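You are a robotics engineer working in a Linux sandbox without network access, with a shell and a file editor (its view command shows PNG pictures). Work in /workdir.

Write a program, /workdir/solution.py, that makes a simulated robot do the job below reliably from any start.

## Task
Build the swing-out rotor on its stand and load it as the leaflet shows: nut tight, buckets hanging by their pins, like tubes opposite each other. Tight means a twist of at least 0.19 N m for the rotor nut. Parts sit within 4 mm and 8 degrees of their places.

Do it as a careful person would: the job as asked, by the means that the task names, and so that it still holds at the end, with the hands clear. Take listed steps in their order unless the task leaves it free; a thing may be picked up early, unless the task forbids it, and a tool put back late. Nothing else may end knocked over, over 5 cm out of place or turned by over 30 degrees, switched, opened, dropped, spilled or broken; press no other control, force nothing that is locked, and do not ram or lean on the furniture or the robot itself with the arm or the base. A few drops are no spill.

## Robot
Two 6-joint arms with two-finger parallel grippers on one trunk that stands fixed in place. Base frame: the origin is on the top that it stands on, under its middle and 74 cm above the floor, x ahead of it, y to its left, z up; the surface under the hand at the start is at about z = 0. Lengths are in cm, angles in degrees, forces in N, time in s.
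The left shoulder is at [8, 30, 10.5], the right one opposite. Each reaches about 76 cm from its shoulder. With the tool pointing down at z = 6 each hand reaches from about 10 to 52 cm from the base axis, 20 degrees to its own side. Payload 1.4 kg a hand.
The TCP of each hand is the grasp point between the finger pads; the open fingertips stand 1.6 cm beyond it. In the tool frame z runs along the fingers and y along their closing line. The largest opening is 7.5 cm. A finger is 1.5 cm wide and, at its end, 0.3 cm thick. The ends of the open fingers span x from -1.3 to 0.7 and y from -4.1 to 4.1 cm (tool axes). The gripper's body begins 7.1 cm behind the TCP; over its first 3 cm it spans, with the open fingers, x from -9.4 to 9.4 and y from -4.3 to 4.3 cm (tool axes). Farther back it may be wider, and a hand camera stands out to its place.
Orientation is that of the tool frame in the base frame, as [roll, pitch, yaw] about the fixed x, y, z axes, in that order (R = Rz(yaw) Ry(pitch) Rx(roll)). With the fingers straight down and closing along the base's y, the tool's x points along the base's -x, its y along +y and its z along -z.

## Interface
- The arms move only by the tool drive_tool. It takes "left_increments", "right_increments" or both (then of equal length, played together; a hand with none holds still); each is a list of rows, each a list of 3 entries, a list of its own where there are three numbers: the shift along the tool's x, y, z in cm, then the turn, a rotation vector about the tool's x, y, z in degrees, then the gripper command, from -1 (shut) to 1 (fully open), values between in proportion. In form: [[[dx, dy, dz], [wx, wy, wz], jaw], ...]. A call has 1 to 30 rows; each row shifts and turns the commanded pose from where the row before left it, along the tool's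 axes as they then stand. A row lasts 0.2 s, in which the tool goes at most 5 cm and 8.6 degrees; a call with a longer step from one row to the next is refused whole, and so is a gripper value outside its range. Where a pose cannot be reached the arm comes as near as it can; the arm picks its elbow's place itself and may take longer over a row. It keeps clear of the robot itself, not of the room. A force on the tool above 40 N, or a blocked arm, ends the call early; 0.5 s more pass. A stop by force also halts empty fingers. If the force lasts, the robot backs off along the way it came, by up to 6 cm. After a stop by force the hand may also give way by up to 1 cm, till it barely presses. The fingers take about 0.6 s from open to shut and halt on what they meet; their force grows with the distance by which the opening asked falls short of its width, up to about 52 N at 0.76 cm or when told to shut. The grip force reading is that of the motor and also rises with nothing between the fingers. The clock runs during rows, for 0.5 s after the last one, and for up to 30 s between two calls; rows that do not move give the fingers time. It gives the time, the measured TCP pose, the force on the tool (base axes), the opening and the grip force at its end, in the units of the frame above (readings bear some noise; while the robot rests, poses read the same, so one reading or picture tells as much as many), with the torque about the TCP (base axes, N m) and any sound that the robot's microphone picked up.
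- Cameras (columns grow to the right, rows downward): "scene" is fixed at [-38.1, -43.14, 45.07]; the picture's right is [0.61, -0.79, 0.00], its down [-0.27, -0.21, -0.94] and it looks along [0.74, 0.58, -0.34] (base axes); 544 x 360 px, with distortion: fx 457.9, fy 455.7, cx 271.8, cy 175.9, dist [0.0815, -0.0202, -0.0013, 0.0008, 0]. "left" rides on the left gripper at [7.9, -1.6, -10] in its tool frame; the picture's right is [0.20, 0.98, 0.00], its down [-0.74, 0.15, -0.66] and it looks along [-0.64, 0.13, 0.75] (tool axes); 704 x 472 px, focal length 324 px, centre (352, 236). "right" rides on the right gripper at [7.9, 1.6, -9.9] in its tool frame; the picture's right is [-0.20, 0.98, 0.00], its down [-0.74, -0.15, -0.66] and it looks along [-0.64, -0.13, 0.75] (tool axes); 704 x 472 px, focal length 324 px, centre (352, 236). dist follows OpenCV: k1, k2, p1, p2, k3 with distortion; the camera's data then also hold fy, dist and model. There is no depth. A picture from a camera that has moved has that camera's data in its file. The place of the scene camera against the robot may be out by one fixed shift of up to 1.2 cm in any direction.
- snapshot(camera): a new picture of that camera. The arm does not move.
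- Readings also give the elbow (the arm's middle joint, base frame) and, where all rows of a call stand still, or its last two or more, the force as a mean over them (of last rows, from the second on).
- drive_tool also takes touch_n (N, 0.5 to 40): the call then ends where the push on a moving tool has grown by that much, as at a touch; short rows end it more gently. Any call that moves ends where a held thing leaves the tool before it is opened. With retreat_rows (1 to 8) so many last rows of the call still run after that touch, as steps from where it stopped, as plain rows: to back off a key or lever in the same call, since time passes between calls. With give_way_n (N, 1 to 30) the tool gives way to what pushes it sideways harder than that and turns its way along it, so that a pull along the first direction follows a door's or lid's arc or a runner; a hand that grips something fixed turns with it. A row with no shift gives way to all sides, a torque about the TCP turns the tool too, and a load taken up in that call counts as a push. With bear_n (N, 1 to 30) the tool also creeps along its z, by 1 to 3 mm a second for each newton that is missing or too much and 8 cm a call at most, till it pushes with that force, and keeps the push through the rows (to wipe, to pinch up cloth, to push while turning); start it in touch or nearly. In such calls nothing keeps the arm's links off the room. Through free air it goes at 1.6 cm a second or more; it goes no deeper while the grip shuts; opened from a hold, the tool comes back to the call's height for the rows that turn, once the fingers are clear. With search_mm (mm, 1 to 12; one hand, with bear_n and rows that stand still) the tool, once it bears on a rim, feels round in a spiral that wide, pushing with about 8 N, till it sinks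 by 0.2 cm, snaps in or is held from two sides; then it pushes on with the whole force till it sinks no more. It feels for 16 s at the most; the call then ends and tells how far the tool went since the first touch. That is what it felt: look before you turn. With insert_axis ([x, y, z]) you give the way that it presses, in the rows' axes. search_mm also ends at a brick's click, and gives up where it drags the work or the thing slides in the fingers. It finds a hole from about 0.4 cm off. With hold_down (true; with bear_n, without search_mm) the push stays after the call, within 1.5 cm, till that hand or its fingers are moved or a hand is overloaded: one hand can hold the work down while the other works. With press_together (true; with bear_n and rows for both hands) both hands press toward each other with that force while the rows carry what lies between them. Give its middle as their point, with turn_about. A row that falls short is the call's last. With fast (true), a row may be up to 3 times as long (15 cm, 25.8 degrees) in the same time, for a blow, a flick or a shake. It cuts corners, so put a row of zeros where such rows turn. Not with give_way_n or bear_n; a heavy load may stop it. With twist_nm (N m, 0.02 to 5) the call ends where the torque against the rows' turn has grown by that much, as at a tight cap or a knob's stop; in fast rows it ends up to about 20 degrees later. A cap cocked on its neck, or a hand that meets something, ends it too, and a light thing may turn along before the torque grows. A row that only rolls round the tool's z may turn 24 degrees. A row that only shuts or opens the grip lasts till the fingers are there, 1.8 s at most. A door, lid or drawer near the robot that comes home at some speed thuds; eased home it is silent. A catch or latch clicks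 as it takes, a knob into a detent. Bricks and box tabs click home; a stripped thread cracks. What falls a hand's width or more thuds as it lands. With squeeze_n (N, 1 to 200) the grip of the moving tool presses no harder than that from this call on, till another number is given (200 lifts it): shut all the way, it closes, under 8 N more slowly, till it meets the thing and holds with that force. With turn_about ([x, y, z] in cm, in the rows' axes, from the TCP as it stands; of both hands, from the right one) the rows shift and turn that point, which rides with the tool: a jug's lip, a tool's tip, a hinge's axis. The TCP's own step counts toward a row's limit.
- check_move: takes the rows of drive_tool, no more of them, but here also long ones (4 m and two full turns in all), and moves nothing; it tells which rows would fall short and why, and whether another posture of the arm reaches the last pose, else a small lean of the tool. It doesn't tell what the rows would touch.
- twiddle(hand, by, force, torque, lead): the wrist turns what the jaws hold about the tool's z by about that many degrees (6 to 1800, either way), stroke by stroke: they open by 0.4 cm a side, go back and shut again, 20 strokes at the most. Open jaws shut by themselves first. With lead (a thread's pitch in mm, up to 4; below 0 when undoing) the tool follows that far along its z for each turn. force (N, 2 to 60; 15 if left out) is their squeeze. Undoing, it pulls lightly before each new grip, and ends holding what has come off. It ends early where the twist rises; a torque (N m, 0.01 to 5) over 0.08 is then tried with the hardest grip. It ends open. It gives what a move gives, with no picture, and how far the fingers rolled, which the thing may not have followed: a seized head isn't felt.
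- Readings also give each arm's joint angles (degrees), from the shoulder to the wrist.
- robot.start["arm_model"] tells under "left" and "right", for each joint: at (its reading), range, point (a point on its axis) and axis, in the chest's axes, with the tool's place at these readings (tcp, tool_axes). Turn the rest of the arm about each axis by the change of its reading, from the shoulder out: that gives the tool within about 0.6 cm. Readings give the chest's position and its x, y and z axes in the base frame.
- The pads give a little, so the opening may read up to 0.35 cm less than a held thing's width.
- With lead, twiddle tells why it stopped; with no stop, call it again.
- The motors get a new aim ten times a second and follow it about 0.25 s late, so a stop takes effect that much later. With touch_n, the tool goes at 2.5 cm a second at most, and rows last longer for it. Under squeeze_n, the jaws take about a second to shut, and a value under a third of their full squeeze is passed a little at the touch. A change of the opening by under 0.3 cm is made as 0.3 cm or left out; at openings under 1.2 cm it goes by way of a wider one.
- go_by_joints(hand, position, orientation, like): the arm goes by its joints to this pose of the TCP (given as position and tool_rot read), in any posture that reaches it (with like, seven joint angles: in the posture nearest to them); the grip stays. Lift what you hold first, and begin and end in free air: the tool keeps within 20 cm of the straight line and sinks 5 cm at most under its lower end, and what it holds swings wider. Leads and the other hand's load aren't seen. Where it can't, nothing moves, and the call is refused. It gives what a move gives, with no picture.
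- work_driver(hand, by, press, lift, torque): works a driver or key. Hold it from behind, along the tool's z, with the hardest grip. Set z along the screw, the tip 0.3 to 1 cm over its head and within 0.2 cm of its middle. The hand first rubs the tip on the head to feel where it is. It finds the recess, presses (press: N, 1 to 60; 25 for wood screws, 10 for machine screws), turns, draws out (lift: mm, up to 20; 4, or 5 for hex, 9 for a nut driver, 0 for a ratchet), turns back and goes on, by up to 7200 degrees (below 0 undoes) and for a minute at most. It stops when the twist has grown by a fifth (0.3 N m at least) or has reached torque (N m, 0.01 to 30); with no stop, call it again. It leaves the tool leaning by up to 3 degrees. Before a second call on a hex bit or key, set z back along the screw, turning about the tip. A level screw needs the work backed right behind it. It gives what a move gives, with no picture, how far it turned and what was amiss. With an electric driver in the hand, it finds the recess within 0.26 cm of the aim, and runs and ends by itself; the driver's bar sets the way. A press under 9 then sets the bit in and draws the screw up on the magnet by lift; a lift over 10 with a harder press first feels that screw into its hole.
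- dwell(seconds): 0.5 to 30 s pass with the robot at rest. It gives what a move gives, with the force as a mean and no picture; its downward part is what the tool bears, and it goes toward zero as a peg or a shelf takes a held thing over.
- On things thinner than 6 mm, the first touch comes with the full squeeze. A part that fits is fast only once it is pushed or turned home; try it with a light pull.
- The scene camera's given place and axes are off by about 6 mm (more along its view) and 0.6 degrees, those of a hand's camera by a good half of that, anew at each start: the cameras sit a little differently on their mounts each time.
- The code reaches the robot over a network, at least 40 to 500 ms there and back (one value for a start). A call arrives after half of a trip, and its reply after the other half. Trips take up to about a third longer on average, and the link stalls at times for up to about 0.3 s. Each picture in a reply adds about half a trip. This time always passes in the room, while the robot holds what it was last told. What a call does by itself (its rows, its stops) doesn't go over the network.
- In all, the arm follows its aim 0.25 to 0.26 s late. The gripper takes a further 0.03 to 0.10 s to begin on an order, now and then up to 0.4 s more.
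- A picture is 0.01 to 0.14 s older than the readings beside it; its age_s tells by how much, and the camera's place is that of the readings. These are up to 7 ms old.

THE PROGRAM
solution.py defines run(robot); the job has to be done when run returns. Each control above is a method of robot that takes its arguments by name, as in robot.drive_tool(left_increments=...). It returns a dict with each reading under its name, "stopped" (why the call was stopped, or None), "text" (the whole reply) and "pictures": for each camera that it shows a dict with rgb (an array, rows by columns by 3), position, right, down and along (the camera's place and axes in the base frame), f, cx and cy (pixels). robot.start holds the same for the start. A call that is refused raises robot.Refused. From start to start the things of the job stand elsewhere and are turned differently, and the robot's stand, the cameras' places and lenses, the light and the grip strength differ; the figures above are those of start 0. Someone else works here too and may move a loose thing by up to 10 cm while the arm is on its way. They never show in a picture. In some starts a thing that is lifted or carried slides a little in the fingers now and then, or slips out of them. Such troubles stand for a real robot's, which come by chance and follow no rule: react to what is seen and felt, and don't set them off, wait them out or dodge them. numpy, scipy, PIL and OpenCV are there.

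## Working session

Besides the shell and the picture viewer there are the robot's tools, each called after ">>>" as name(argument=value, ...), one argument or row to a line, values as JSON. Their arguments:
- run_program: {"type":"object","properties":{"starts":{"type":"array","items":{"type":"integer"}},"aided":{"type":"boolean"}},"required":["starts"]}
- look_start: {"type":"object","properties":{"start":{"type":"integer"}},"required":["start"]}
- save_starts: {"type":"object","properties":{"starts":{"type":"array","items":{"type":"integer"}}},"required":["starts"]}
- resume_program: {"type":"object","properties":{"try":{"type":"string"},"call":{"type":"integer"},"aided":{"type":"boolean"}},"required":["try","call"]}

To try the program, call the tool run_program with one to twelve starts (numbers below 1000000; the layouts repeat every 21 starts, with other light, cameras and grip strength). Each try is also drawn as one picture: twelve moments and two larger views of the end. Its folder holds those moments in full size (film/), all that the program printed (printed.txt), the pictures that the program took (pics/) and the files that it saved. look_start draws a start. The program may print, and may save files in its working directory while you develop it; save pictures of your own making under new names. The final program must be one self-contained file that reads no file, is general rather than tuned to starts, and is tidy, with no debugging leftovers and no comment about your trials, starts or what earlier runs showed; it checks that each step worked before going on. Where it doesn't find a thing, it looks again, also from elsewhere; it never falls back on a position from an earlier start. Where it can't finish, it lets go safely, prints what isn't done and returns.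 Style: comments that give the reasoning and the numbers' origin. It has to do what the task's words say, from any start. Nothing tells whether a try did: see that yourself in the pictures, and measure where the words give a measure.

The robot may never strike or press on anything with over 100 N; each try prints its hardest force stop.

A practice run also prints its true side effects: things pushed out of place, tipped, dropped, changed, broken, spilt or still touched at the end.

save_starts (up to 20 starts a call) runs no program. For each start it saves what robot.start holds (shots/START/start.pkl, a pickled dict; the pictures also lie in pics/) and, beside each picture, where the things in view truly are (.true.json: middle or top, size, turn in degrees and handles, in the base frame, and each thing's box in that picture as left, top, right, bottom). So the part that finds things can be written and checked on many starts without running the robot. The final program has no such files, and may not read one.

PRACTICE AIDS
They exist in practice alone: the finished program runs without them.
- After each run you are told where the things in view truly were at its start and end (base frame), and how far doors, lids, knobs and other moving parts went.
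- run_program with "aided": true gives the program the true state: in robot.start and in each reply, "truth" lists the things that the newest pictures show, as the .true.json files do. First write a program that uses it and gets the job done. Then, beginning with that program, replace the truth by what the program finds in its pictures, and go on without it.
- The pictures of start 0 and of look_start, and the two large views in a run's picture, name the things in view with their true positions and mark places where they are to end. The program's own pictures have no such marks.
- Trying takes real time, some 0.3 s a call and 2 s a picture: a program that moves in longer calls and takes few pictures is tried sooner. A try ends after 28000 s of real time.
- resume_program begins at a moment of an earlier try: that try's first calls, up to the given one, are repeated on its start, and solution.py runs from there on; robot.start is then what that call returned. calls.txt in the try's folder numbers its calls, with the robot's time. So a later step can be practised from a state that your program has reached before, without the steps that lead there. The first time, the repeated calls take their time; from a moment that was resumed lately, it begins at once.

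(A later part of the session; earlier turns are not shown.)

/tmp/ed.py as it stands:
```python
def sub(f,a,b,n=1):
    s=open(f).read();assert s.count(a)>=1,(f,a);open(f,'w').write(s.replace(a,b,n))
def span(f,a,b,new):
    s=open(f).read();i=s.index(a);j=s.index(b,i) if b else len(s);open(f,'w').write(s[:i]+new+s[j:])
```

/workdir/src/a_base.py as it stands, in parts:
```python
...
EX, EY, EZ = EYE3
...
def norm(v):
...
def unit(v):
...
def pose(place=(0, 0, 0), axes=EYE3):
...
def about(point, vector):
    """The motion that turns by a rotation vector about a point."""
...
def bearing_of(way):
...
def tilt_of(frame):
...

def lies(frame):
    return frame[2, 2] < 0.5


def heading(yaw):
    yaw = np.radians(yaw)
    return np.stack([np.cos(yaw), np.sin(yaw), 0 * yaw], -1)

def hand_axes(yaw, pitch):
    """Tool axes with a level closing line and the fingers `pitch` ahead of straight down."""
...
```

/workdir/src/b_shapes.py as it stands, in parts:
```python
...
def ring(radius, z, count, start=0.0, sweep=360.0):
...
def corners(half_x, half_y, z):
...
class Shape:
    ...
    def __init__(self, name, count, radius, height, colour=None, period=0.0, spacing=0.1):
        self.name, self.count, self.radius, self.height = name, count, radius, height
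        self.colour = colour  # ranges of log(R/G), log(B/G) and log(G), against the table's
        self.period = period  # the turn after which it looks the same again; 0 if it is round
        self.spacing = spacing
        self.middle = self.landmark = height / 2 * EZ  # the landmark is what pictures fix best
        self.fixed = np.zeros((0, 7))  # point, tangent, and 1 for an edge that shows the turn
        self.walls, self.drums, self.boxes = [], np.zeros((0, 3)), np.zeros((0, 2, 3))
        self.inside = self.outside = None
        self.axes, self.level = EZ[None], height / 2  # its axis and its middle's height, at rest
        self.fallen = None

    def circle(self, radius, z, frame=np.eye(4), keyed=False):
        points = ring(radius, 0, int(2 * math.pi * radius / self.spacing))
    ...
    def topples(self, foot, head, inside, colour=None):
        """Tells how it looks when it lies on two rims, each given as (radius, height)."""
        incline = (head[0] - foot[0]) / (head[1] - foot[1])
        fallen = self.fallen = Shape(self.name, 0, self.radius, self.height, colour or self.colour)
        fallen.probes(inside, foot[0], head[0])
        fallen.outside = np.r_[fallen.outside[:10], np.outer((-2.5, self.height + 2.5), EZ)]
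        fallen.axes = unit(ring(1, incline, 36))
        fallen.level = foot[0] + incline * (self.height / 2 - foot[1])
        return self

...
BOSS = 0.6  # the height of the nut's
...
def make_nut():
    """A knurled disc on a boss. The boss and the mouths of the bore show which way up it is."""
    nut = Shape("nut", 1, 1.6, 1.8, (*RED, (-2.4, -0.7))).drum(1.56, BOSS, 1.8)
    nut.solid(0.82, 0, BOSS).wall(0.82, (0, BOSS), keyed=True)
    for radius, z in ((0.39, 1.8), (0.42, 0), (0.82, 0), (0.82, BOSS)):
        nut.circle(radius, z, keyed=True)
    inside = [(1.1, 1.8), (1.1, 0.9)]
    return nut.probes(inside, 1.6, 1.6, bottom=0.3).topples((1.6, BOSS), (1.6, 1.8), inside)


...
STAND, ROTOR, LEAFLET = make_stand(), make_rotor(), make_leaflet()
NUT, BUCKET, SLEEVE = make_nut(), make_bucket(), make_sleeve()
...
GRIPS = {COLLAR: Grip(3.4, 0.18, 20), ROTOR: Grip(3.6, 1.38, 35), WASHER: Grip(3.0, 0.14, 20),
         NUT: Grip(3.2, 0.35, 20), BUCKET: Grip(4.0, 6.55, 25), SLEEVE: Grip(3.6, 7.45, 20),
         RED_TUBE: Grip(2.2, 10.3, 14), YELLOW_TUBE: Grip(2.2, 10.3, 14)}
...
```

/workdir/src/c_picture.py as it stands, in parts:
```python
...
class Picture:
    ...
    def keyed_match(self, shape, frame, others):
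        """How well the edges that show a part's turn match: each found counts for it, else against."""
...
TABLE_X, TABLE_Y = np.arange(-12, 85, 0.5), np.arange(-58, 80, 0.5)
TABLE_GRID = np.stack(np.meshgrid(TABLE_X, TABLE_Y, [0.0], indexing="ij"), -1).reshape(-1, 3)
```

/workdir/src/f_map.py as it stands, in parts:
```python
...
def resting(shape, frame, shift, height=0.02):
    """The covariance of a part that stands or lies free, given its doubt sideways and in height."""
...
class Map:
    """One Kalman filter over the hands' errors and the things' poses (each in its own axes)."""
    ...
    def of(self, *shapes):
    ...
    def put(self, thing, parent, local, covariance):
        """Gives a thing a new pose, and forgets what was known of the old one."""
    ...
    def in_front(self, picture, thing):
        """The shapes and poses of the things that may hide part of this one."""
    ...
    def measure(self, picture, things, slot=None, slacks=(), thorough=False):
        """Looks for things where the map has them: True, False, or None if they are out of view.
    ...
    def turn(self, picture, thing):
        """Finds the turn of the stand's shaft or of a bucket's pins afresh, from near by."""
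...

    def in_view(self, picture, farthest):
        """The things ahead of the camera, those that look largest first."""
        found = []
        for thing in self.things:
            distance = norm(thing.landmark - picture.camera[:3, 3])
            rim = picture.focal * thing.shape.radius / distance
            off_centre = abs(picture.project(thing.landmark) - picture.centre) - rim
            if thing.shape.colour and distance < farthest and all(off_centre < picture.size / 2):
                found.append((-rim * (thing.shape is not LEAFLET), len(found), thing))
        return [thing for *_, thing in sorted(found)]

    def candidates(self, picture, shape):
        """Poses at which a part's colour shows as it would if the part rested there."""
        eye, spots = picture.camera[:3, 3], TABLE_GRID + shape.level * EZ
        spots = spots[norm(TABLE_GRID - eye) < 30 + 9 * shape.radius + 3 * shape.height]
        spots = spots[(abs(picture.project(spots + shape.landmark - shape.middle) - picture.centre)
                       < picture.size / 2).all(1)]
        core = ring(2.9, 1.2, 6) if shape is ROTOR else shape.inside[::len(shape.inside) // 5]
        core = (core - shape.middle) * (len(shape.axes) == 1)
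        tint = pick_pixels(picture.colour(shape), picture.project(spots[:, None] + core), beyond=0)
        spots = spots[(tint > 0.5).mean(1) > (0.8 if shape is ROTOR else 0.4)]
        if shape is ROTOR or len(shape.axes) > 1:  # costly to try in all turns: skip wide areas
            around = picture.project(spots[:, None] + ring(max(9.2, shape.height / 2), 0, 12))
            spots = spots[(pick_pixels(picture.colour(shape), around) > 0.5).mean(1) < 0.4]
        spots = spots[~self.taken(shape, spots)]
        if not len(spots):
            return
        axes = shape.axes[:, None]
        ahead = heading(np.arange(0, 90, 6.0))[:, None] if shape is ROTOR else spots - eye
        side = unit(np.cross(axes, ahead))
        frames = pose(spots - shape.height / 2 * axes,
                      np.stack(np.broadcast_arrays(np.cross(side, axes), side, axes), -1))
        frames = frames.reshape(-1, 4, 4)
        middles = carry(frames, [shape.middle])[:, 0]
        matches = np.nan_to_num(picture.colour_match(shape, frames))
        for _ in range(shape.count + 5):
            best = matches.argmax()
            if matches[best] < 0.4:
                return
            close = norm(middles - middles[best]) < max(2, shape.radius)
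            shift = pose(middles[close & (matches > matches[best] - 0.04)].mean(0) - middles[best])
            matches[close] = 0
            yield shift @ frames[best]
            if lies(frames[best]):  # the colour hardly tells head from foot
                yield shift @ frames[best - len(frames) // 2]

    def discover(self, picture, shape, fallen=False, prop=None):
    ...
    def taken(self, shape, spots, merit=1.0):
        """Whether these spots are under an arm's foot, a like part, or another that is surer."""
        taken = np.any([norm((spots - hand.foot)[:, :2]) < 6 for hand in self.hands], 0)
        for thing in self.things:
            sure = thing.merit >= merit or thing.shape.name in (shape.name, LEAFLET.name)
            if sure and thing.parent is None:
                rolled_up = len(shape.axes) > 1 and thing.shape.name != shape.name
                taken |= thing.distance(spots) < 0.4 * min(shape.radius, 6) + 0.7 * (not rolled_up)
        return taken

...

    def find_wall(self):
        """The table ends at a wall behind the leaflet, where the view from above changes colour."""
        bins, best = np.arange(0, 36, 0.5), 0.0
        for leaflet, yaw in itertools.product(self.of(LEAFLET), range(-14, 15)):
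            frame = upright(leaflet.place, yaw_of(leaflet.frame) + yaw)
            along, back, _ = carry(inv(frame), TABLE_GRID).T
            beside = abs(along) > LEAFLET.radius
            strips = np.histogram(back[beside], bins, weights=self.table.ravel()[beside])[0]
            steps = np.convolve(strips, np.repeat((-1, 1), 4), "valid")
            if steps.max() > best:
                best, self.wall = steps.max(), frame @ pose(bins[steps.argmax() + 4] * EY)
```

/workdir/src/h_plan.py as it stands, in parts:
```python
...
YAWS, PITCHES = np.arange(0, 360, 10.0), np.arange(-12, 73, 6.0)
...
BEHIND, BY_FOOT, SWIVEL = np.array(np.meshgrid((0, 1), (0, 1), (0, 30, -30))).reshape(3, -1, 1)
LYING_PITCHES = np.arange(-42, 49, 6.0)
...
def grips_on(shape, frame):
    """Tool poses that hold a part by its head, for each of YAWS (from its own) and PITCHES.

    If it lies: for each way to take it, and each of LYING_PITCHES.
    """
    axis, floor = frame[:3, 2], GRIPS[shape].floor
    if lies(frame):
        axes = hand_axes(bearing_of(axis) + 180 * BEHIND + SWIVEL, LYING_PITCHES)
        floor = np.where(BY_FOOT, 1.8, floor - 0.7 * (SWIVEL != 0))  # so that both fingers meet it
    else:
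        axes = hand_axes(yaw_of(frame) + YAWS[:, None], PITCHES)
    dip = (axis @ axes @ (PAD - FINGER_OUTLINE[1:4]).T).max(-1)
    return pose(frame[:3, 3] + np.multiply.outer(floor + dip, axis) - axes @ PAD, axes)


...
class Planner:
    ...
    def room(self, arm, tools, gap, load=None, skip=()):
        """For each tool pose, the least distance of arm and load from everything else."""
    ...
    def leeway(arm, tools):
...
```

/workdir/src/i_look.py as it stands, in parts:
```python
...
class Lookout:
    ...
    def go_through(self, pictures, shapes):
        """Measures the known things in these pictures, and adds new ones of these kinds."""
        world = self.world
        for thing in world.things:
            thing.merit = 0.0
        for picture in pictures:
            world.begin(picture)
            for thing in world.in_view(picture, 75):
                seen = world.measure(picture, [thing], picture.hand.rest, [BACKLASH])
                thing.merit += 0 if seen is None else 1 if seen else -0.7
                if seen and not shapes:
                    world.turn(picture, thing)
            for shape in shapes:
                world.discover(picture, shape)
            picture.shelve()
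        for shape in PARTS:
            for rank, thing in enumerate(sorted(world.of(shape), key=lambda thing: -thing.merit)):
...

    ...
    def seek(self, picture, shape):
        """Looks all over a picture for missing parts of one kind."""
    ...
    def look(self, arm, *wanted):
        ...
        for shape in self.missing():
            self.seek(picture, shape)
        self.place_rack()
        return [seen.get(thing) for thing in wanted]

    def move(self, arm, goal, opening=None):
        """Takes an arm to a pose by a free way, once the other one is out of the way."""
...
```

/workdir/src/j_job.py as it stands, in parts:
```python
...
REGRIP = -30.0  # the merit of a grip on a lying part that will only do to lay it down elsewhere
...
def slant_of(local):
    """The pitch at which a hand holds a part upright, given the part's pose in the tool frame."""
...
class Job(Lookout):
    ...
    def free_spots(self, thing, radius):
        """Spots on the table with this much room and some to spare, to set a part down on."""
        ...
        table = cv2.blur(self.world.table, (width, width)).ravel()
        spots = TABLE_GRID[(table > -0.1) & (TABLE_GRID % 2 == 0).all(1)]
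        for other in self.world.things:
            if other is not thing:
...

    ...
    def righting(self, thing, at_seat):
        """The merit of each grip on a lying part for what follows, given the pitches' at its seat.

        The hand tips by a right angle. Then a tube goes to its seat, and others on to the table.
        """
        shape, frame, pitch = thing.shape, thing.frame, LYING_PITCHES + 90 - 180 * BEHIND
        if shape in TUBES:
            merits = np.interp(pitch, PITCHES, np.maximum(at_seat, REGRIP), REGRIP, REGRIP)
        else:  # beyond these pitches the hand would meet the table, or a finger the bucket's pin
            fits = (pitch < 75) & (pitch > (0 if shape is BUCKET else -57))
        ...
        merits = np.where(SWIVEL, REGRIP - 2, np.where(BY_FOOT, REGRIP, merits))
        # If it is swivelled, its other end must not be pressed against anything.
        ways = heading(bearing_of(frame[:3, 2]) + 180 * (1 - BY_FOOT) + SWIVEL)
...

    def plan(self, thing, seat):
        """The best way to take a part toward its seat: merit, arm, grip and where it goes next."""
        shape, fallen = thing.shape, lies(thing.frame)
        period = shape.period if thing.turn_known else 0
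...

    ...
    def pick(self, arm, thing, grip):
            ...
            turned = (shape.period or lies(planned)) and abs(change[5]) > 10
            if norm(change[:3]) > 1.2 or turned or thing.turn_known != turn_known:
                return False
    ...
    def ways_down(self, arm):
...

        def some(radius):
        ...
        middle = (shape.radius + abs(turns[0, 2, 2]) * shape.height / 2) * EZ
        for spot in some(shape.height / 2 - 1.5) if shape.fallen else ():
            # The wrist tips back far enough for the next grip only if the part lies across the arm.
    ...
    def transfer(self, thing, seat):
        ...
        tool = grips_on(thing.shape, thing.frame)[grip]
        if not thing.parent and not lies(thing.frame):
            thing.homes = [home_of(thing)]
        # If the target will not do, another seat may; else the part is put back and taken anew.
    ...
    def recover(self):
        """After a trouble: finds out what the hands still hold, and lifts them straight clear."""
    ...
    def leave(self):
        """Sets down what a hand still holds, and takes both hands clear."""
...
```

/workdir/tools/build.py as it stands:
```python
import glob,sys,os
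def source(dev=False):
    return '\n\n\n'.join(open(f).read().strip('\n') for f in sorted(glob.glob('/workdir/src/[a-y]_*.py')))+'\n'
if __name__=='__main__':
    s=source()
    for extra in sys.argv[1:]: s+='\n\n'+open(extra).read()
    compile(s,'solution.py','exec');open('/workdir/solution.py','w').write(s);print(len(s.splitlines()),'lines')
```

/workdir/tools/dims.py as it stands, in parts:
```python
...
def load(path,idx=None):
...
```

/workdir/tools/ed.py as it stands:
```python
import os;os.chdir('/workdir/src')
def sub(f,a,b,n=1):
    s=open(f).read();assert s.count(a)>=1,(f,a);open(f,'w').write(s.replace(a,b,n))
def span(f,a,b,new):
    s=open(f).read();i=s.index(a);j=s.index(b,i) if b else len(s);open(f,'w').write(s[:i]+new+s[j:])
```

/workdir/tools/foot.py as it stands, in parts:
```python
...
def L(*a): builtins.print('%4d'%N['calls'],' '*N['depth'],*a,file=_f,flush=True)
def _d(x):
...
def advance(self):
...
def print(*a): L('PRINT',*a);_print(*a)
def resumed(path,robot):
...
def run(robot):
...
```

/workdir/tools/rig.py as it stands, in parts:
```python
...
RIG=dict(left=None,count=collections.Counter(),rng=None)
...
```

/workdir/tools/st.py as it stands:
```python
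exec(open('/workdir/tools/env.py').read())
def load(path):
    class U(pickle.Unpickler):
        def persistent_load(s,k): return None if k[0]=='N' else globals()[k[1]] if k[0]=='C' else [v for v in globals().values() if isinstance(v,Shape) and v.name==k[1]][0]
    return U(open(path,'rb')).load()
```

View /workdir/pics/show.png

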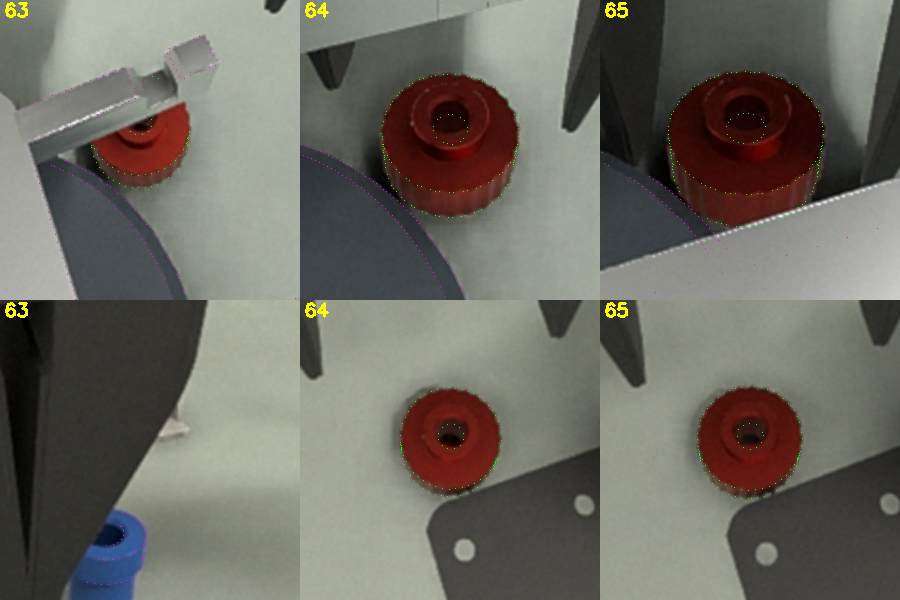

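```bash
cd /workdir && grep -n "lies(\|\.axes" src/[a-j]_*.py | cut -c1-150; python3 - <<'E'
exec(open('/workdir/tools/ed.py').read())
sub('a_base.py','''def lies(frame):
    return frame[2, 2] < 0.5
''','''def lies(frame):
    return abs(frame[2, 2]) < 0.5


def overturned(frame):
    return frame[2, 2] <= -0.5
''')
sub('b_shapes.py','''    inside = [(1.1, 1.8), (1.1, 0.9)]
''','''    nut.axes, inside = np.array([EZ, -EZ]), [(1.1, 1.8), (1.1, 0.9)]
''')
sub('b_shapes.py',"# its axis and its middle's height, at rest","# its axes and its middle's height, at rest")
sub('b_shapes.py','''        self.fallen = None

''','''        self.fallen, self.lying = None, False  # its look when it lies; whether this is that look
        self.short = height < 2 * radius

''')
sub('b_shapes.py',"fallen.axes = unit(ring(1, incline, 36))","fallen.axes, fallen.lying = unit(ring(1, incline, 36)), True")
sub('f_map.py',"core = (core - shape.middle) * (len(shape.axes) == 1)","core = (core - shape.middle) * (not shape.lying)")
sub('f_map.py',"if shape is ROTOR or len(shape.axes) > 1:","if shape is ROTOR or shape.lying:")
sub('f_map.py',"rolled_up = len(shape.axes) > 1 and","rolled_up = shape.lying and")
sub('f_map.py','''            yield shift @ frames[best]
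            if lies(frames[best]):  # the colour hardly tells head from foot
                yield shift @ frames[best - len(frames) // 2]
''','''            yield from shift @ frames[best - np.arange(ways) * len(frames) // ways]
''')
sub('f_map.py','''        for _ in range(shape.count + 5):
''','''        # The colour hardly tells head from foot, and not at all which way a short part lies.
        ways = min(len(axes), 18 if shape.short else 2)
        for _ in range(shape.count + 5):
''')
sub('f_map.py','''    def in_view(self, picture, farthest):''','''    def flip(self, picture, nut):
        """Turns a loose nut over in the map if its boss shows on the other side of the disc."""
        frames = nut.frame, nut.frame @ about((BOSS + NUT.height) / 2 * EZ, 180 * EX)
        this, other = (picture.keyed_match(NUT, at, self.in_front(picture, nut)) for at in frames)
        if other > this + 6:  # in plain view they differ by 10 or more
            frame = nut.frame @ about(NUT.middle, 180 * EX)
            self.put(nut, None, frame, resting(NUT, frame, 0.6, 0.1))
            self.measure(picture, [nut])

    def in_view(self, picture, farthest):''')
sub('i_look.py','''                world.turn(picture, thing)
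            elif seen[thing] is False and thing.shape is STAND''','''                world.turn(picture, thing)
                if thing.shape is NUT and not thing.parent:
                    world.flip(picture, thing)
            elif seen[thing] is False and thing.shape is STAND''')
sub('h_plan.py','''    axis, floor = frame[:3, 2], GRIPS[shape].floor
''','''    if overturned(frame):
        frame = frame @ about(shape.middle, 180 * EX)
    axis, floor = frame[:3, 2], GRIPS[shape].floor
''')
sub('j_job.py','''        # If it is swivelled, its other end''','''        if shape.short:
            return np.where(SWIVEL | BY_FOOT, -np.inf, merits)
        # If it is swivelled, its other end''')
sub('j_job.py','''        The hand tips by a right angle. Then a tube goes to its seat, and others on to the table.
        """
''','''        The hand tips by a right angle. Then a tube goes to its seat, and others on to the table.
        An overturned nut takes two such turns, so it is first stood on its rim.
        """
        if overturned(thing.frame):
            return np.where(PITCHES - LYING_PITCHES[0] > 80, -abs(PITCHES - 54) / 12, REGRIP)
''')
sub('j_job.py',"The merit of each grip on a lying part for what follows, given the pitches' at its seat.","The merit of each grip on a fallen part for what follows, given those at its seat.")
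sub('j_job.py',"shape, fallen = thing.shape, lies(thing.frame)","shape, fallen = thing.shape, lies(thing.frame) or overturned(thing.frame)")
sub('j_job.py',"if not thing.parent and not lies(thing.frame):\n            thing.homes","if not thing.parent and tilt_of(thing.frame) < 60:\n            thing.homes")
sub('j_job.py','''            if norm(change[:3]) > 1.2 or turned or thing.turn_known != turn_known:''','''            flipped = overturned(planned) != overturned(thing.frame) or norm(change[3:5]) > 90
            if norm(change[:3]) > 1.2 or turned or flipped or thing.turn_known != turn_known:''')
sub('j_job.py',"flipped = overturned(planned) != overturned(thing.frame) or norm(change[3:5]) > 90","flipped = planned[:3, 2] @ thing.frame[:3, 2] < 0")
sub('j_job.py',"some(shape.height / 2 - 1.5) if","some(max(shape.height / 2 - 1.5, 2.5)) if")
E
ls runs/044_start214 | grep state | head -12; grep -n "nut" runs/044_start214/dev.txt | head -5 | cut -c1-200
```

```text
src/a_base.py:124:def lies(frame):
src/b_shapes.py:31:        self.axes, self.level = EZ[None], height / 2  # its axis and its middle's height, at rest
src/b_shapes.py:88:        fallen.axes = unit(ring(1, incline, 36))
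src/f_map.py:106:    if shape in TUBES and not lies(frame):  # it leans in its rack
src/f_map.py:108:    to_own = lever(-1 * lies(frame) * shape.middle) @ in_axes(frame).T
src/f_map.py:205:        if thing.shape in TUBES and not thing.parent and not lies(thing.frame):
src/f_map.py:277:        if thing.shape not in (STAND, BUCKET) or covered or not near or lies(thing.frame):
src/f_map.py:311:        core = (core - shape.middle) * (len(shape.axes) == 1)
src/f_map.py:314:        if shape is ROTOR or len(shape.axes) > 1:  # costly to try in all turns: skip wide areas
src/f_map.py:320:        axes = shape.axes[:, None]
src/f_map.py:336:            if lies(frames[best]):  # the colour hardly tells head from foot
src/f_map.py:347:            rough = resting(shape, frame, 0.6 + 0.3 * lies(frame), height + 0.1 * lies(frame))
src/f_map.py:351:            return good and fit.quality > LEAST_QUALITY + 0.1 * lies(frame) and fit, pivot
src/f_map.py:358:            ghost = lies(frame) and np.any(hidden, 0).mean() > 0.5
src/f_map.py:359:            look = shape.fallen if lies(frame) else shape
src/f_map.py:368:                fit, pivot = fit_at(frame, 8 if prop else 4 * lies(frame))
src/f_map.py:391:                rolled_up = len(shape.axes) > 1 and thing.shape.name != shape.name
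src/h_plan.py:32:    return GRIPS[shape].width + SLACK * (2 if lies(frame) else 1)
src/h_plan.py:41:    if lies(frame):
src/i_look.py:118:        tubes = [tube for tube in self.world.of(*TUBES) if not tube.parent and not lies(tube.frame)]
src/j_job.py:55:    return HOVER + (shape.radius + 0.8 if lies(frame) else shape.height - GRIPS[shape].floor)
src/j_job.py:60:    return RACK.height + 1 if shape in TUBES and not lies(frame) else clearance(shape, frame)
src/j_job.py:209:        shape, fallen = thing.shape, lies(thing.frame)
src/j_job.py:269:            turned = (shape.period or lies(planned)) and abs(change[5]) > 10
src/j_job.py:272:        if not turn_known and not lies(planned):
src/j_job.py:286:        arm.rise(self.headroom(arm, arm.true(), arm.gap, 1.5) if lies(planned) else high)
src/j_job.py:295:        if not -0.55 - 0.7 * lies(thing.frame) < excess < 0.35 + 1.8 * lies(thing.frame):
src/j_job.py:444:        if lies(seat.local):  # it settles and may roll, so it is found anew
src/j_job.py:502:        if not thing.parent and not lies(thing.frame):
src/j_job.py:557:        racked = thing.shape in TUBES and not lies(thing.frame)
state0045.pkl
state0050.pkl
state0096.pkl
state0133.pkl
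state0150.pkl
state0190.pkl
state0228.pkl
state0478.pkl
state0502.pkl
state0538.pkl
state0554.pkl
state0578.pkl
2:  45  leaflet[65.7  0.8 -0.1]/3y-97 stand[33.1  8.3 -0. ]/10 bucket[37.1 50.3 -0. ]/6 bucket[25.  46.3  0. ]/8y-24 rotor[21.9 31.4  0. ]/6y73 yellow tube[46.2 -9.4  0.6]/5 sleeve[28.2 -5.7  0. ]/7 b
125: 190  search (nut) -> True 
126: 190  plan nut[ 15.8 -19.8  -0. ] seat(stand [33.1  8.2 12. ]) -> (3.08,R,(5,6),seat(stand [33.1  8.2 12. ])) 
127: 193   look#60 r T nut q0.85 s1.00 x17 | *nut q0.88 s1.00 x2 | *yel q0.82 s0.55 x2
128: 195   look#61 r T nut q0.90 s1.00 x6
```

```bash
cd /workdir && python3 - <<'E'
exec(open('/workdir/tools/ed.py').read())
sub('b_shapes.py','''    nut.axes, inside = np.array([EZ, -EZ]), [(1.1, 1.8), (1.1, 0.9)]
''','''    inside = [(1.1, 1.8), (1.1, 0.9)]
''')
sub('b_shapes.py',"# its axes and its middle's","# its axis and its middle's")
sub('i_look.py','''                if thing.shape is NUT and not thing.parent:
                    world.flip(picture, thing)
''','')
sub('i_look.py','''            self.seek(picture, shape)
''','''            self.seek(picture, shape)
        for nut in world.of(NUT):
            world.flip(picture, nut)
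''')
sub('f_map.py',"if other > this + 6:  # in plain view they differ by 10 or more","if not nut.parent and other > max(this + 6, 2):  # in plain view they differ by over 10")
E
cat > tools/droploop.py <<'E'
# drops one kind of part again and again, and lets the program stand it up each time
def droploop(job,shape,count,seed):
    rng=np.random.default_rng(seed);job.dropped=set(job.dropped);left=[count];_b=Job.bring
    def bring(self,arm,seat):
        if arm.load.shape is shape and seat.parent and left[0]>0:
            left[0]-=1
            spots=self.free_spots(arm.load,7.0);spots=spots[abs(norm(spots-arm.foot)-32)<9]
            for _ in range(30):
                s=spots[rng.integers(len(spots))];h=rng.uniform(3,15)
                tool=pose(s+h*EZ,hand_axes(bearing_of(s-arm.foot),slant_of(arm.load.local)+rng.normal(0,12)))
                if self.planner.leeway(arm,tool[None])[0]>4 and self.planner.room(arm,tool[None],4,arm.load)[0]>1.2: break
            self.move(arm,tool);RIG['left']=rng.uniform(0.5,2.5);L('PRINT ---- drop',count-left[0])
            arm.run([pose(4*heading(rng.uniform(0,360)))@arm.aim])
        return _b(self,arm,seat)
    Job.bring=bring;Job.grasp=_grasp;shaken=False
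    for _ in range(12*count+5):
        try:
            if shaken: job.recover()
            shaken=False
            if any(t.seat for t in job.world.of(shape)): break
            L('PRINT state',[(_d(t),'tilt %.0f'%tilt_of(t.frame)) for t in job.world.of(shape)],[(x['name'],x['centre']) for x in N.get('truth') or [] if shape.name in x['name'] and 'stand' not in x['name']])
            job.advance()
        except Trouble as e: print(e);shaken=True
    Job.bring=_b
E
cat > /tmp/exp.py <<'E'
def main(robot):
    job=resumed('044_start214/190',robot);droploop(job,NUT,8,1);job.leave()
E
python3 - <<'E'
import pickle,glob
for f in sorted(glob.glob('/workdir/runs/0[0-3]*/look010.pkl')):
    d=pickle.load(open(f,'rb'))
    if d.get('truth'): print(f,str(d['truth'])[:400]);break
E
python3 tools/build.py tools/foot.py tools/rig.py tools/droploop.py /tmp/exp.py; sed -n 186,192p runs/044_start214/calls.txt; head -c 400 shots/0/pics/*left*.true.json
```

```text
/workdir/runs/013_start0/look010.pkl [{'name': 'rotor stand', 'centre': [35.1, 18.9, 6.3], 'size': [12.4, 12.4, 12.5], 'yaw': -13.0, 'tilt': 0, 'foot_top_z': [0.0, 12.5]}, {'name': 'collar', 'centre': [35.1, 18.9, 7.2], 'size': [3.4, 3.4, 1.2], 'yaw': -106.0, 'tilt': 0, 'foot_top_z': [6.6, 7.8]}, {'name': 'rotor', 'centre': [35.1, 18.9, 9.1], 'size': [15.4, 15.4, 2.6], 'yaw': -15.0, 'tilt': 0, 'foot_top_z': [7.8, 10.4]}, {'name': 'th
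2867 lines
186 463.3 s drive_tool
187 463.4 s snapshot
188 465.1 s drive_tool
189 466.5 s drive_tool
190 466.6 s snapshot
191 472.6 s drive_tool
192 477.1 s drive_tool
{"time_s": 0.0, "things": [{"name": "rotor stand", "centre": [35.1, 18.9, 6.3], "size": [12.4, 12.4, 12.5], "yaw": -13.0, "tilt": 0, "foot_top_z": [0.0, 12.5], "box": [0, 0, 298, 108]}, {"name": "collar", "centre": [33.8, 2.3, 0.6], "size": [3.4, 3.4, 1.2], "yaw": -135.0, "tilt": 0, "foot_top_z": [0.0, 1.2]}, {"name": "rotor", "centre": [20.4, 39.6, 1.3], "size": [15.4, 15.4, 2.6], "yaw": 86.0, "t
```

```bash
cd /workdir && sed -i "s/(x\['name'\],x\['centre'\]) for x in N/(x['centre'],x['tilt']) for x in N/" tools/droploop.py && python3 tools/build.py tools/foot.py tools/rig.py tools/droploop.py /tmp/exp.py
```

```text
2867 lines
```

>>> resume_program(
  try="044_start214",
  call=190,
  aided=true,
)

```text
start 214: the program ran to its end; ended at 1498 s after 566 calls; force stops 0; side effects: ro nut on the floor; picture: runs/050_start214/film.png
truly, at the start (base frame, cm): rotor stand middle [33.0, 8.2, 6.3], turned -2.0 degrees; collar middle [51.0, -27.4, 0.6], turned -93.0 degrees; rotor middle [22.0, 31.2, 1.3], turned 162.0 degrees; thick washer middle [20.2, -4.8, 0.4], turned -47.0 degrees; swing bucket middle [25.1, 45.9, 4.0], turned 155.0 degrees; tube sleeve middle [23.9, -11.9, 4.3], turned -96.0 degrees; yellow tube middle [45.4, -4.9, 6.6], turned -84.0 degrees; swing bucket middle [37.1, 49.8, 4.0], turned -57.0 degrees; tube sleeve middle [21.4, -24.6, 4.3], turned -102.0 degrees; red tube middle [46.8, -18.1, 6.6], turned -84.0 degrees; swing bucket middle [54.6, 36.4, 4.0], turned 44.0 degrees; tube sleeve middle [28.1, -5.7, 4.3], turned -168.0 degrees;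 yellow tube middle [45.9, -9.3, 6.6], turned -84.0 degrees; swing bucket middle [41.6, 31.7, 4.0], turned 136.0 degrees; tube sleeve middle [34.5, -32.6, 4.3], turned -121.0 degrees; red tube middle [46.3, -13.7, 6.6], turned -84.0 degrees
truly, at the end (base frame, cm): rotor stand middle [33.0, 8.2, 6.3], turned -2.0 degrees; rotor middle [33.0, 8.2, 9.1], turned 85.0 degrees; thick washer middle [33.0, 8.2, 10.8], turned -6.0 degrees; swing bucket middle [25.1, 45.9, 4.0], turned 155.0 degrees; tube sleeve middle [23.9, -11.9, 4.3], turned -96.0 degrees; yellow tube middle [45.4, -4.9, 6.6], turned -84.0 degrees; swing bucket middle [37.1, 49.8, 4.0], turned -57.0 degrees; tube sleeve middle [21.4, -24.6, 4.3], turned -102.0 degrees; red tube middle [46.8, -18.1, 6.6], turned -84.0 degrees; swing bucket middle [54.6, 36.4, 4.0], turned 44.0 degrees; tube sleeve middle [28.1, -5.7, 4.3], turned -168.0 degrees; yellow tube middle [45.9, -9.3, 6.6], turned -84.0 degrees; swing bucket middle [41.6, 31.7, 4.0], turned 136.0 degrees; tube sleeve middle [34.5, -32.6, 4.3], turned -121.0 degrees; red tube middle [46.3, -13.7, 6.6], turned -84.0 degrees
the nut has slipped out of the fingers
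the nut is not where it was
the nut has slipped out of the fingers
the nut has slipped out of the fingers
no nut can be found
no nut can be found
no nut can be found
no nut can be found
no nut can be found
no nut can be found
no nut can be found
no nut can be found
no nut can be found
no nut can be found
no nut can be found
no nut can be found
no nut can be found
no nut can be found
no nut can be found
no nut can be found
no nut can be found
no nut can be found
no nut can be found
no nut can be found
no nut can be found
no nut can be found
no nut can be found
no nut can be found
no nut can be found
no nut can be found
no nut can be found
no nut can be found
no nut can be found
no nut can be found
no nut can be found
no nut can be found
no nut can be found
no nut can be found
no nut can be found
no nut can be found
no nut can be found
no nut can be found
no nut can be found
no nut can be found
no nut can be found
no nut can be found
no nut can be found
no nut can be found
no nut can be found
no nut can be found
no nut can be found
no nut can be found
no nut can be found
no nut can be found
no nut can be found
no nut can be found
no nut can be found
no nut can be found
no nut can be found
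no nut can be found
no nut can be found
no nut can be found
no nut can be found
no nut can be found
no nut can be found
no nut can be found
no nut can be found
no nut can be found
no nut can be found
no nut can be found
no nut can be found
no nut can be found
no nut can be found
no nut can be found
no nut can be found
no nut can be found
no nut can be found
no nut can be found
no nut can be found
no nut can be found
no nut can be found
no nut can be found
no nut can be found
no nut can be found
no nut can be found
no nut can be found
no nut can be found
no nut can be found
no nut can be found
no nut can be found
no nut can be found
no nut can be found
no nut can be found
no nut can be found
no nut can be found
no nut can be found
no nut can be found
no nut can be found
no nut can be found
no nut can be found
```

```bash
cd /workdir; grep -v "=== state\|search (stand\|search (nut) -> True\|arrive\|reset_aim\|shut gap" runs/050_start214/dev.txt | cut -c1-170 | head -120
```

```text
 190  PRINT state [('nut[ 15.8 -19.8  -0. ]', 'tilt 0')] []
 190  plan nut[ 15.8 -19.8  -0. ] seat(stand [33.1  8.2 12. ]) -> (3.08,R,(5,6),seat(stand [33.1  8.2 12. ])) 
 193   look#0 r T nut q0.84 s1.00 x15 | *nut q0.91 s1.00 x1
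 195   look#1 r T nut q0.90 s1.00 x6
 199   look#2 r T nut q0.86 s1.00 x6
 201   look#3 r T nut q0.90 s1.00 x5
 203  pick R nut[ 15.6 -19.7   9.4] (5,6) -> True gap 3.06 posture [ 49.  14.  11. -78.  24.]
 204   PRINT ---- drop 1
 204   PRINT rig: lets go of nut at [ 18.4 -48.1  14.3]
 205   TEXT ['heard: thud']
 205   SOUND heard thud
 205  insert R seat(stand [33.1  8.2 12. ]) !! the nut has slipped out of the fingers
 205  PRINT the nut has slipped out of the fingers
 208  recover ->  
 208  PRINT state [] []
 210   look#4 r   +nut[ 15.6 -59.7   1.6]
 210  plan nut[ 15.6 -59.7   1.6] seat(stand [33.1  8.2 12. ]) -> (-2.05,R,(3,14),seat(stand [33.1  8.2 12. ])) 
 212   look#5 r T nut q0.79 s0.44 x26 | *nut q0.83 s0.42 x5
 214   look#6 r F nut q0.36 s1.00 x18 +nut[ 15.1 -58.9   0. ] -nut[ 15.1 -59.6   1.7]
 214  pick R nut[ 15.1 -59.6   1.7] (3,14) !! the nut is not where it was
 214  PRINT the nut is not where it was
 217  recover ->  
 217  PRINT state [('nut[ 15.1 -58.9   0. ]', 'tilt 0')] []
 217  plan nut[ 15.1 -58.9   0. ] seat(stand [33.1  8.2 12. ]) -> (4.51,R,(2,6),seat(stand [33.1  8.2 12. ])) 
 219   look#7 r T nut q0.89 s1.00 x2
 221   look#8 r T nut q0.88 s1.00 x3 | *nut q0.95 s1.00 x1
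 225   look#9 r T nut q0.81 s1.00 x5 | *nut q0.92 s1.00 x6
 227  pick R nut[ 15.1 -58.7   9. ] (2,6) -> True gap 3.11 posture [-73.  30.  11.   1.  23.]
 228   PRINT ---- drop 2
 228   PRINT rig: lets go of nut at [ 20.1 -52.4   7.9]
 229  insert R seat(stand [33.1  8.2 12. ]) !! the nut has slipped out of the fingers
 229  PRINT the nut has slipped out of the fingers
 232  recover ->  
 232  PRINT state [] []
 234   look#10 r   +nut[ 17.  -44.3   1.8]
 234  plan nut[ 17.  -44.3   1.8] seat(stand [33.1  8.2 12. ]) -> (-0.59,R,(2,9),seat(stand [33.1  8.2 12. ])) 
 236   look#11 r T nut q0.93 s0.25 x5
 238   look#12 r T nut q0.77 s1.00 x3 | *nut q0.89 s1.00 x2
 241   look#13 r T nut q0.85 s1.00 x9 | *nut q0.91 s1.00 x1
 243  pick R nut[ 16.8 -44.1  11.3] (2,9) -> True gap 3.06 posture [-52.  17.  11. -28.  42.]
 243  plan nut[ 34.3 -12.8   1.8] seat(stand [33.1  8.2 12. ]) -> (-28.79,R,(0,11),seat(stand [33.1  8.2 12. ])) 
 243  plan nut[ 39.7 -25.2   1.8] seat(stand [33.1  8.2 12. ]) -> (-30.16,R,(0,10),seat(stand [33.1  8.2 12. ])) 
 243  plan nut[ 36.3 -14.8   1.8] seat(stand [33.1  8.2 12. ]) -> (-28.37,R,(0,9),seat(stand [33.1  8.2 12. ])) 
 243  plan nut[ 34.3 -14.8   1.8] seat(stand [33.1  8.2 12. ]) -> (-28.55,R,(0,10),seat(stand [33.1  8.2 12. ])) 
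 243  plan nut[ 35.4 -44.7   1.8] seat(stand [33.1  8.2 12. ]) -> (-3.36,R,(0,1),seat(stand [33.1  8.2 12. ])) 
 245     look#14 r T nut q0.83 s0.79 x2
 245    sight ->  rel [-0.02 -0.17  1.65] tilt 96.0 twist 0.0 F [-0.6, 1.6, -0.6]
 245   bring -> seat(table [ 35.4 -44.7   1.8]) posture [ -27.   33.    4. -103.  -41.]
 247    look#15 r T nut q0.92 s0.77 x12 | *nut q0.96 s0.77 x0
 247   sight ->  rel [-0.05 -0.01  0.59] tilt 98.1 twist 0.0 F [-1.7, 2.9, -0.4]
 249    look#16 r T nut q0.93 s0.77 x0
 249   sight ->  rel [ 0.08 -0.09  0.68] tilt 95.5 twist 0.0 F [1.1, -2.2, -0.8]
 250  insert -> seat(table [ 35.4 -44.7   1.8]) 
 253   look#17 r ?  +nut[ 34.3 -46.4  -0. ]
 253  let_go R seat(table [ 35.4 -44.7   1.8]) ->  
 253  PRINT state [('nut[ 34.3 -46.4  -0. ]', 'tilt 0')] []
 253  plan nut[ 34.3 -46.4  -0. ] seat(stand [33.1  8.2 12. ]) -> (4.49,R,(16,6),seat(stand [33.1  8.2 12. ])) 
 255   look#18 r T nut q0.92 s1.00 x2
 257   look#19 r T nut q0.91 s1.00 x3
 261   look#20 r T nut q0.86 s1.00 x5
 263  pick R nut[ 34.1 -46.3   8.6] (16,6) -> True gap 3.11 posture [-30.  32.  10.  -3.  23.]
 264   PRINT ---- drop 3
 264   PRINT rig: lets go of nut at [ -9.1 -51.7  12.1]
 265   TEXT ['heard: thud, thud, thud, thud']
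 265   SOUND heard thud, thud, thud, thud
 265  insert R seat(stand [33.1  8.2 12. ]) !! the nut has slipped out of the fingers
 265  PRINT the nut has slipped out of the fingers
 268  recover ->  
 268  PRINT state [] []
 270   look#21 r  
 273   look#22 l  
 275   look#23 l  
 277   look#24 l  
 281   look#25 r  
 284   look#26 l  
 287   look#27 r  
 290   look#28 l  
 292   look#29 l  
 294   look#30 l  
 297   look#31 r  
 300   look#32 l  
 303   look#33 l  
 306   look#34 l  
 309   look#35 r  
 312   look#36 l  
 314   look#37 l  
 317   look#38 r  
 317  search (nut) -> False  5.0s
 317  PRINT no nut can be found
 320  recover ->  
 320  PRINT state [] []
 322   look#39 r  
 325   look#40 l  
 327   look#41 l  
 329   look#42 l  
 333   look#43 r  
 336   look#44 l  
 339   look#45 r  
 342   look#46 l  
 344   look#47 l  
 346   look#48 l  
 349   look#49 r  
 352   look#50 l  
 355   look#51 l  
 358   look#52 l  
 361   look#53 r  
 364   look#54 l  
 366   look#55 l  
 369   look#56 r  
 369  search (nut) -> False  4.7s
 369  PRINT no nut can be found
 372  recover ->  
 372  PRINT state [] []
 374   look#57 r  
 377   look#58 l  
 379   look#59 l  
 381   look#60 l  
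 385   look#61 r  
 388   look#62 l  
 391   look#63 r  
```

```bash
cd /workdir && python3 tools/show.py 050 4 5 6 10 13 14 16 17 -s 2.5 -c 380 -w 4; grep -n "TABLE_X\b.*=\|TABLE_GRID =" src/*.py | head -3; cat > /tmp/t.py <<'E'
exec(open('/workdir/tools/st.py').read())
ims=[]
for r in ('050_start214/state0190','044_start216/state0045','044_start218/state0045'):
    f=glob.glob('/workdir/runs/'+r[:-4]+'*')
    J=load(sorted(f)[0]);t=J.world.table;im=cv2.cvtColor(((t+1)*127).astype(np.uint8),cv2.COLOR_GRAY2BGR)
    s=J.free_spots(J.world.of(NUT)[0],2.0)
    for p in s: im[int((p[0]-TABLE_X[0])*2),int((p[1]-TABLE_Y[0])*2)]=(0,0,255)
    im[int(-TABLE_X[0]*2),::3]=(255,0,0)
    ims.append(cv2.resize(im[::-1,::-1],None,fx=1.6,fy=1.6,interpolation=cv2.INTER_NEAREST))
cv2.imwrite('/workdir/pics/tab.png',np.hstack(ims))
E
python3 /tmp/t.py
```

```text
src/c_picture.py:310:TABLE_X, TABLE_Y = np.arange(-12, 85, 0.5), np.arange(-58, 80, 0.5)
src/c_picture.py:311:TABLE_GRID = np.stack(np.meshgrid(TABLE_X, TABLE_Y, [0.0], indexing="ij"), -1).reshape(-1, 3)
```

View /workdir/pics/show.png

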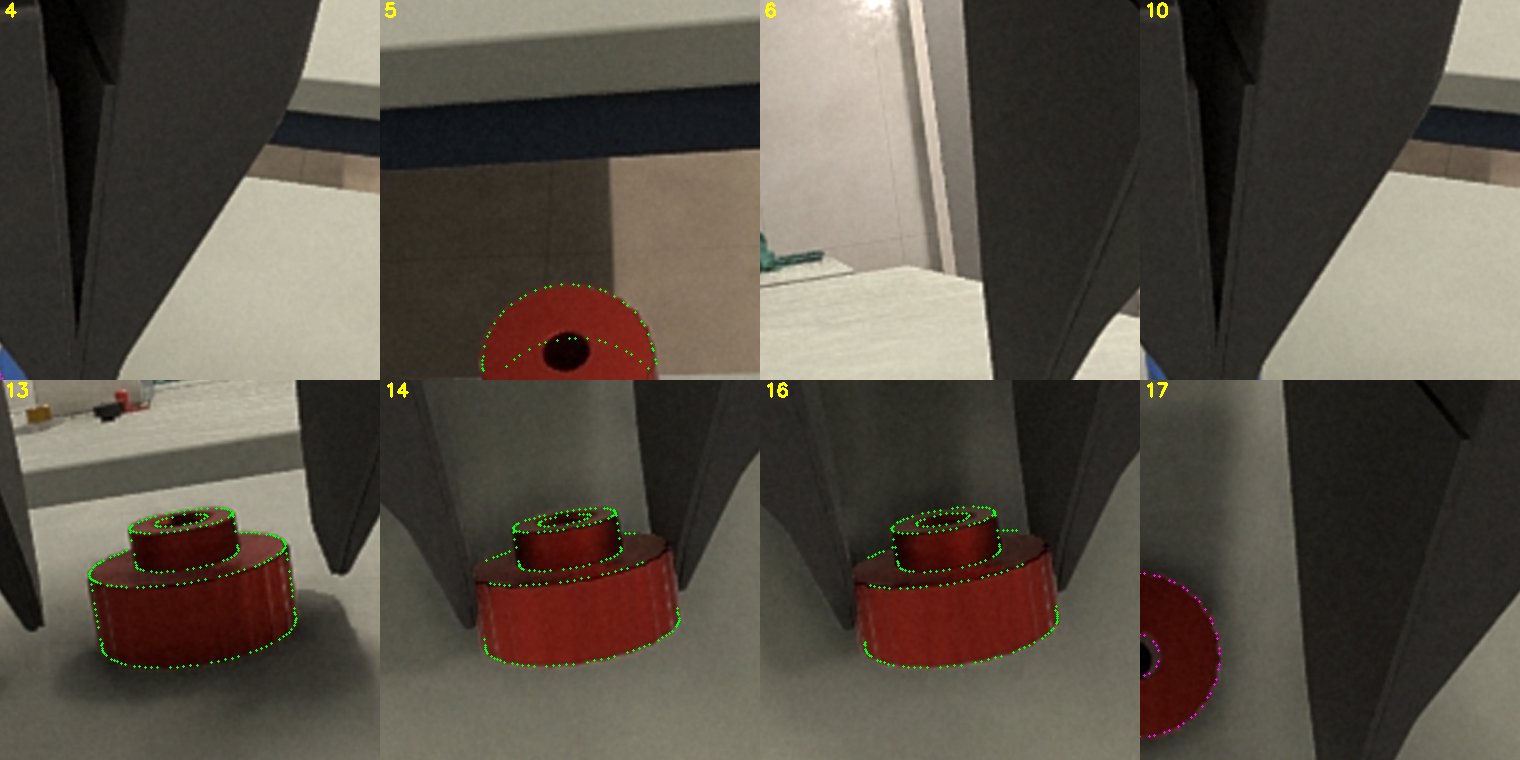

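View /workdir/pics/tab.png

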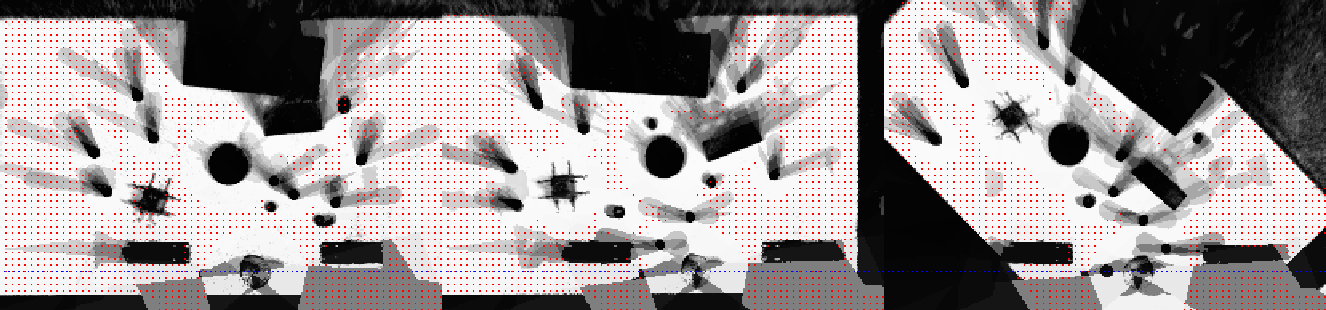

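```bash
cd /workdir && python3 - <<'E'
exec(open('/workdir/tools/ed.py').read())
sub('f_map.py','''    def find_wall(self):''','''    def inland(self):
        """For each spot, how far inside the table's edge it is. The table has no hollow corners."""
        bare = np.uint8(cv2.blur(self.table, (4, 4)) > 0.3)
        patches = cv2.findContours(bare, cv2.RETR_EXTERNAL, cv2.CHAIN_APPROX_SIMPLE)[-2]
        edge = cv2.convexHull(max(patches, key=cv2.contourArea))
        top = cv2.polylines(cv2.fillConvexPoly(0 * bare, edge, 1), [edge], True, 0)
        return 0.5 * cv2.distanceTransform(top, cv2.DIST_L2, 3).ravel()

    def find_wall(self):''')
sub('j_job.py','''        spots = TABLE_GRID[(table > -0.1) & (TABLE_GRID % 2 == 0).all(1)]
''','''        safe = (table > -0.1) & (self.world.inland() > radius + 4)
        spots = TABLE_GRID[safe & (TABLE_GRID % 2 == 0).all(1)]
''')
E
cat tools/sv.py; cat > /tmp/t.py <<'E'
exec(open('/workdir/tools/st.py').read())
ims=[]
for s in range(20):
    d=pickle.load(open('/workdir/tools/tab/tab%d.pkl'%s,'rb'));w=Map([]);w.table=t=d[list(d)[0]]
    im=cv2.cvtColor(((t+1)*127).astype(np.uint8),cv2.COLOR_GRAY2BGR);i=w.inland().reshape(t.shape);im[abs(i-6)<.4]=(0,0,255)
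    ims.append(im[::-1,::-1])
cv2.imwrite('/workdir/pics/tab.png',np.vstack([np.hstack(ims[i:i+5]) for i in range(0,20,5)]))
E
python3 /tmp/t.py
```

```text
exec(open('/workdir/tools/replay.py').read().split("if __name__")[0])
LAY=json.load(open('/workdir/tools/lay.json'))
for f in sys.argv[1:]:
    s=int(f.split('start')[1])%21;t0=time.time()
    J,pics,th=survey_of(f+'/log.pkl');out=[]
    for t in J.world.things:
        c=[norm(t.place[:2]-x['centre'][:2]) for x in LAY.get(str(s),[]) if NAME.get(x['name'],x['name'])==t.shape.name]
        if t.shape is not RACK and (not c or min(c)>(0.5 if t.shape is not LEAFLET else 2) or t.merit<2): out.append('%s %s/%.0f'%(t.shape.name[:3],'%.1f'%min(c) if c else '?',t.merit))
    print(f[-11:],len(pics),', '.join(out),'missing',[s.name for s in J.missing()],'leaf'*(not J.world.of(LEAFLET)),'%.0fs'%(time.time()-t0),flush=True)
```

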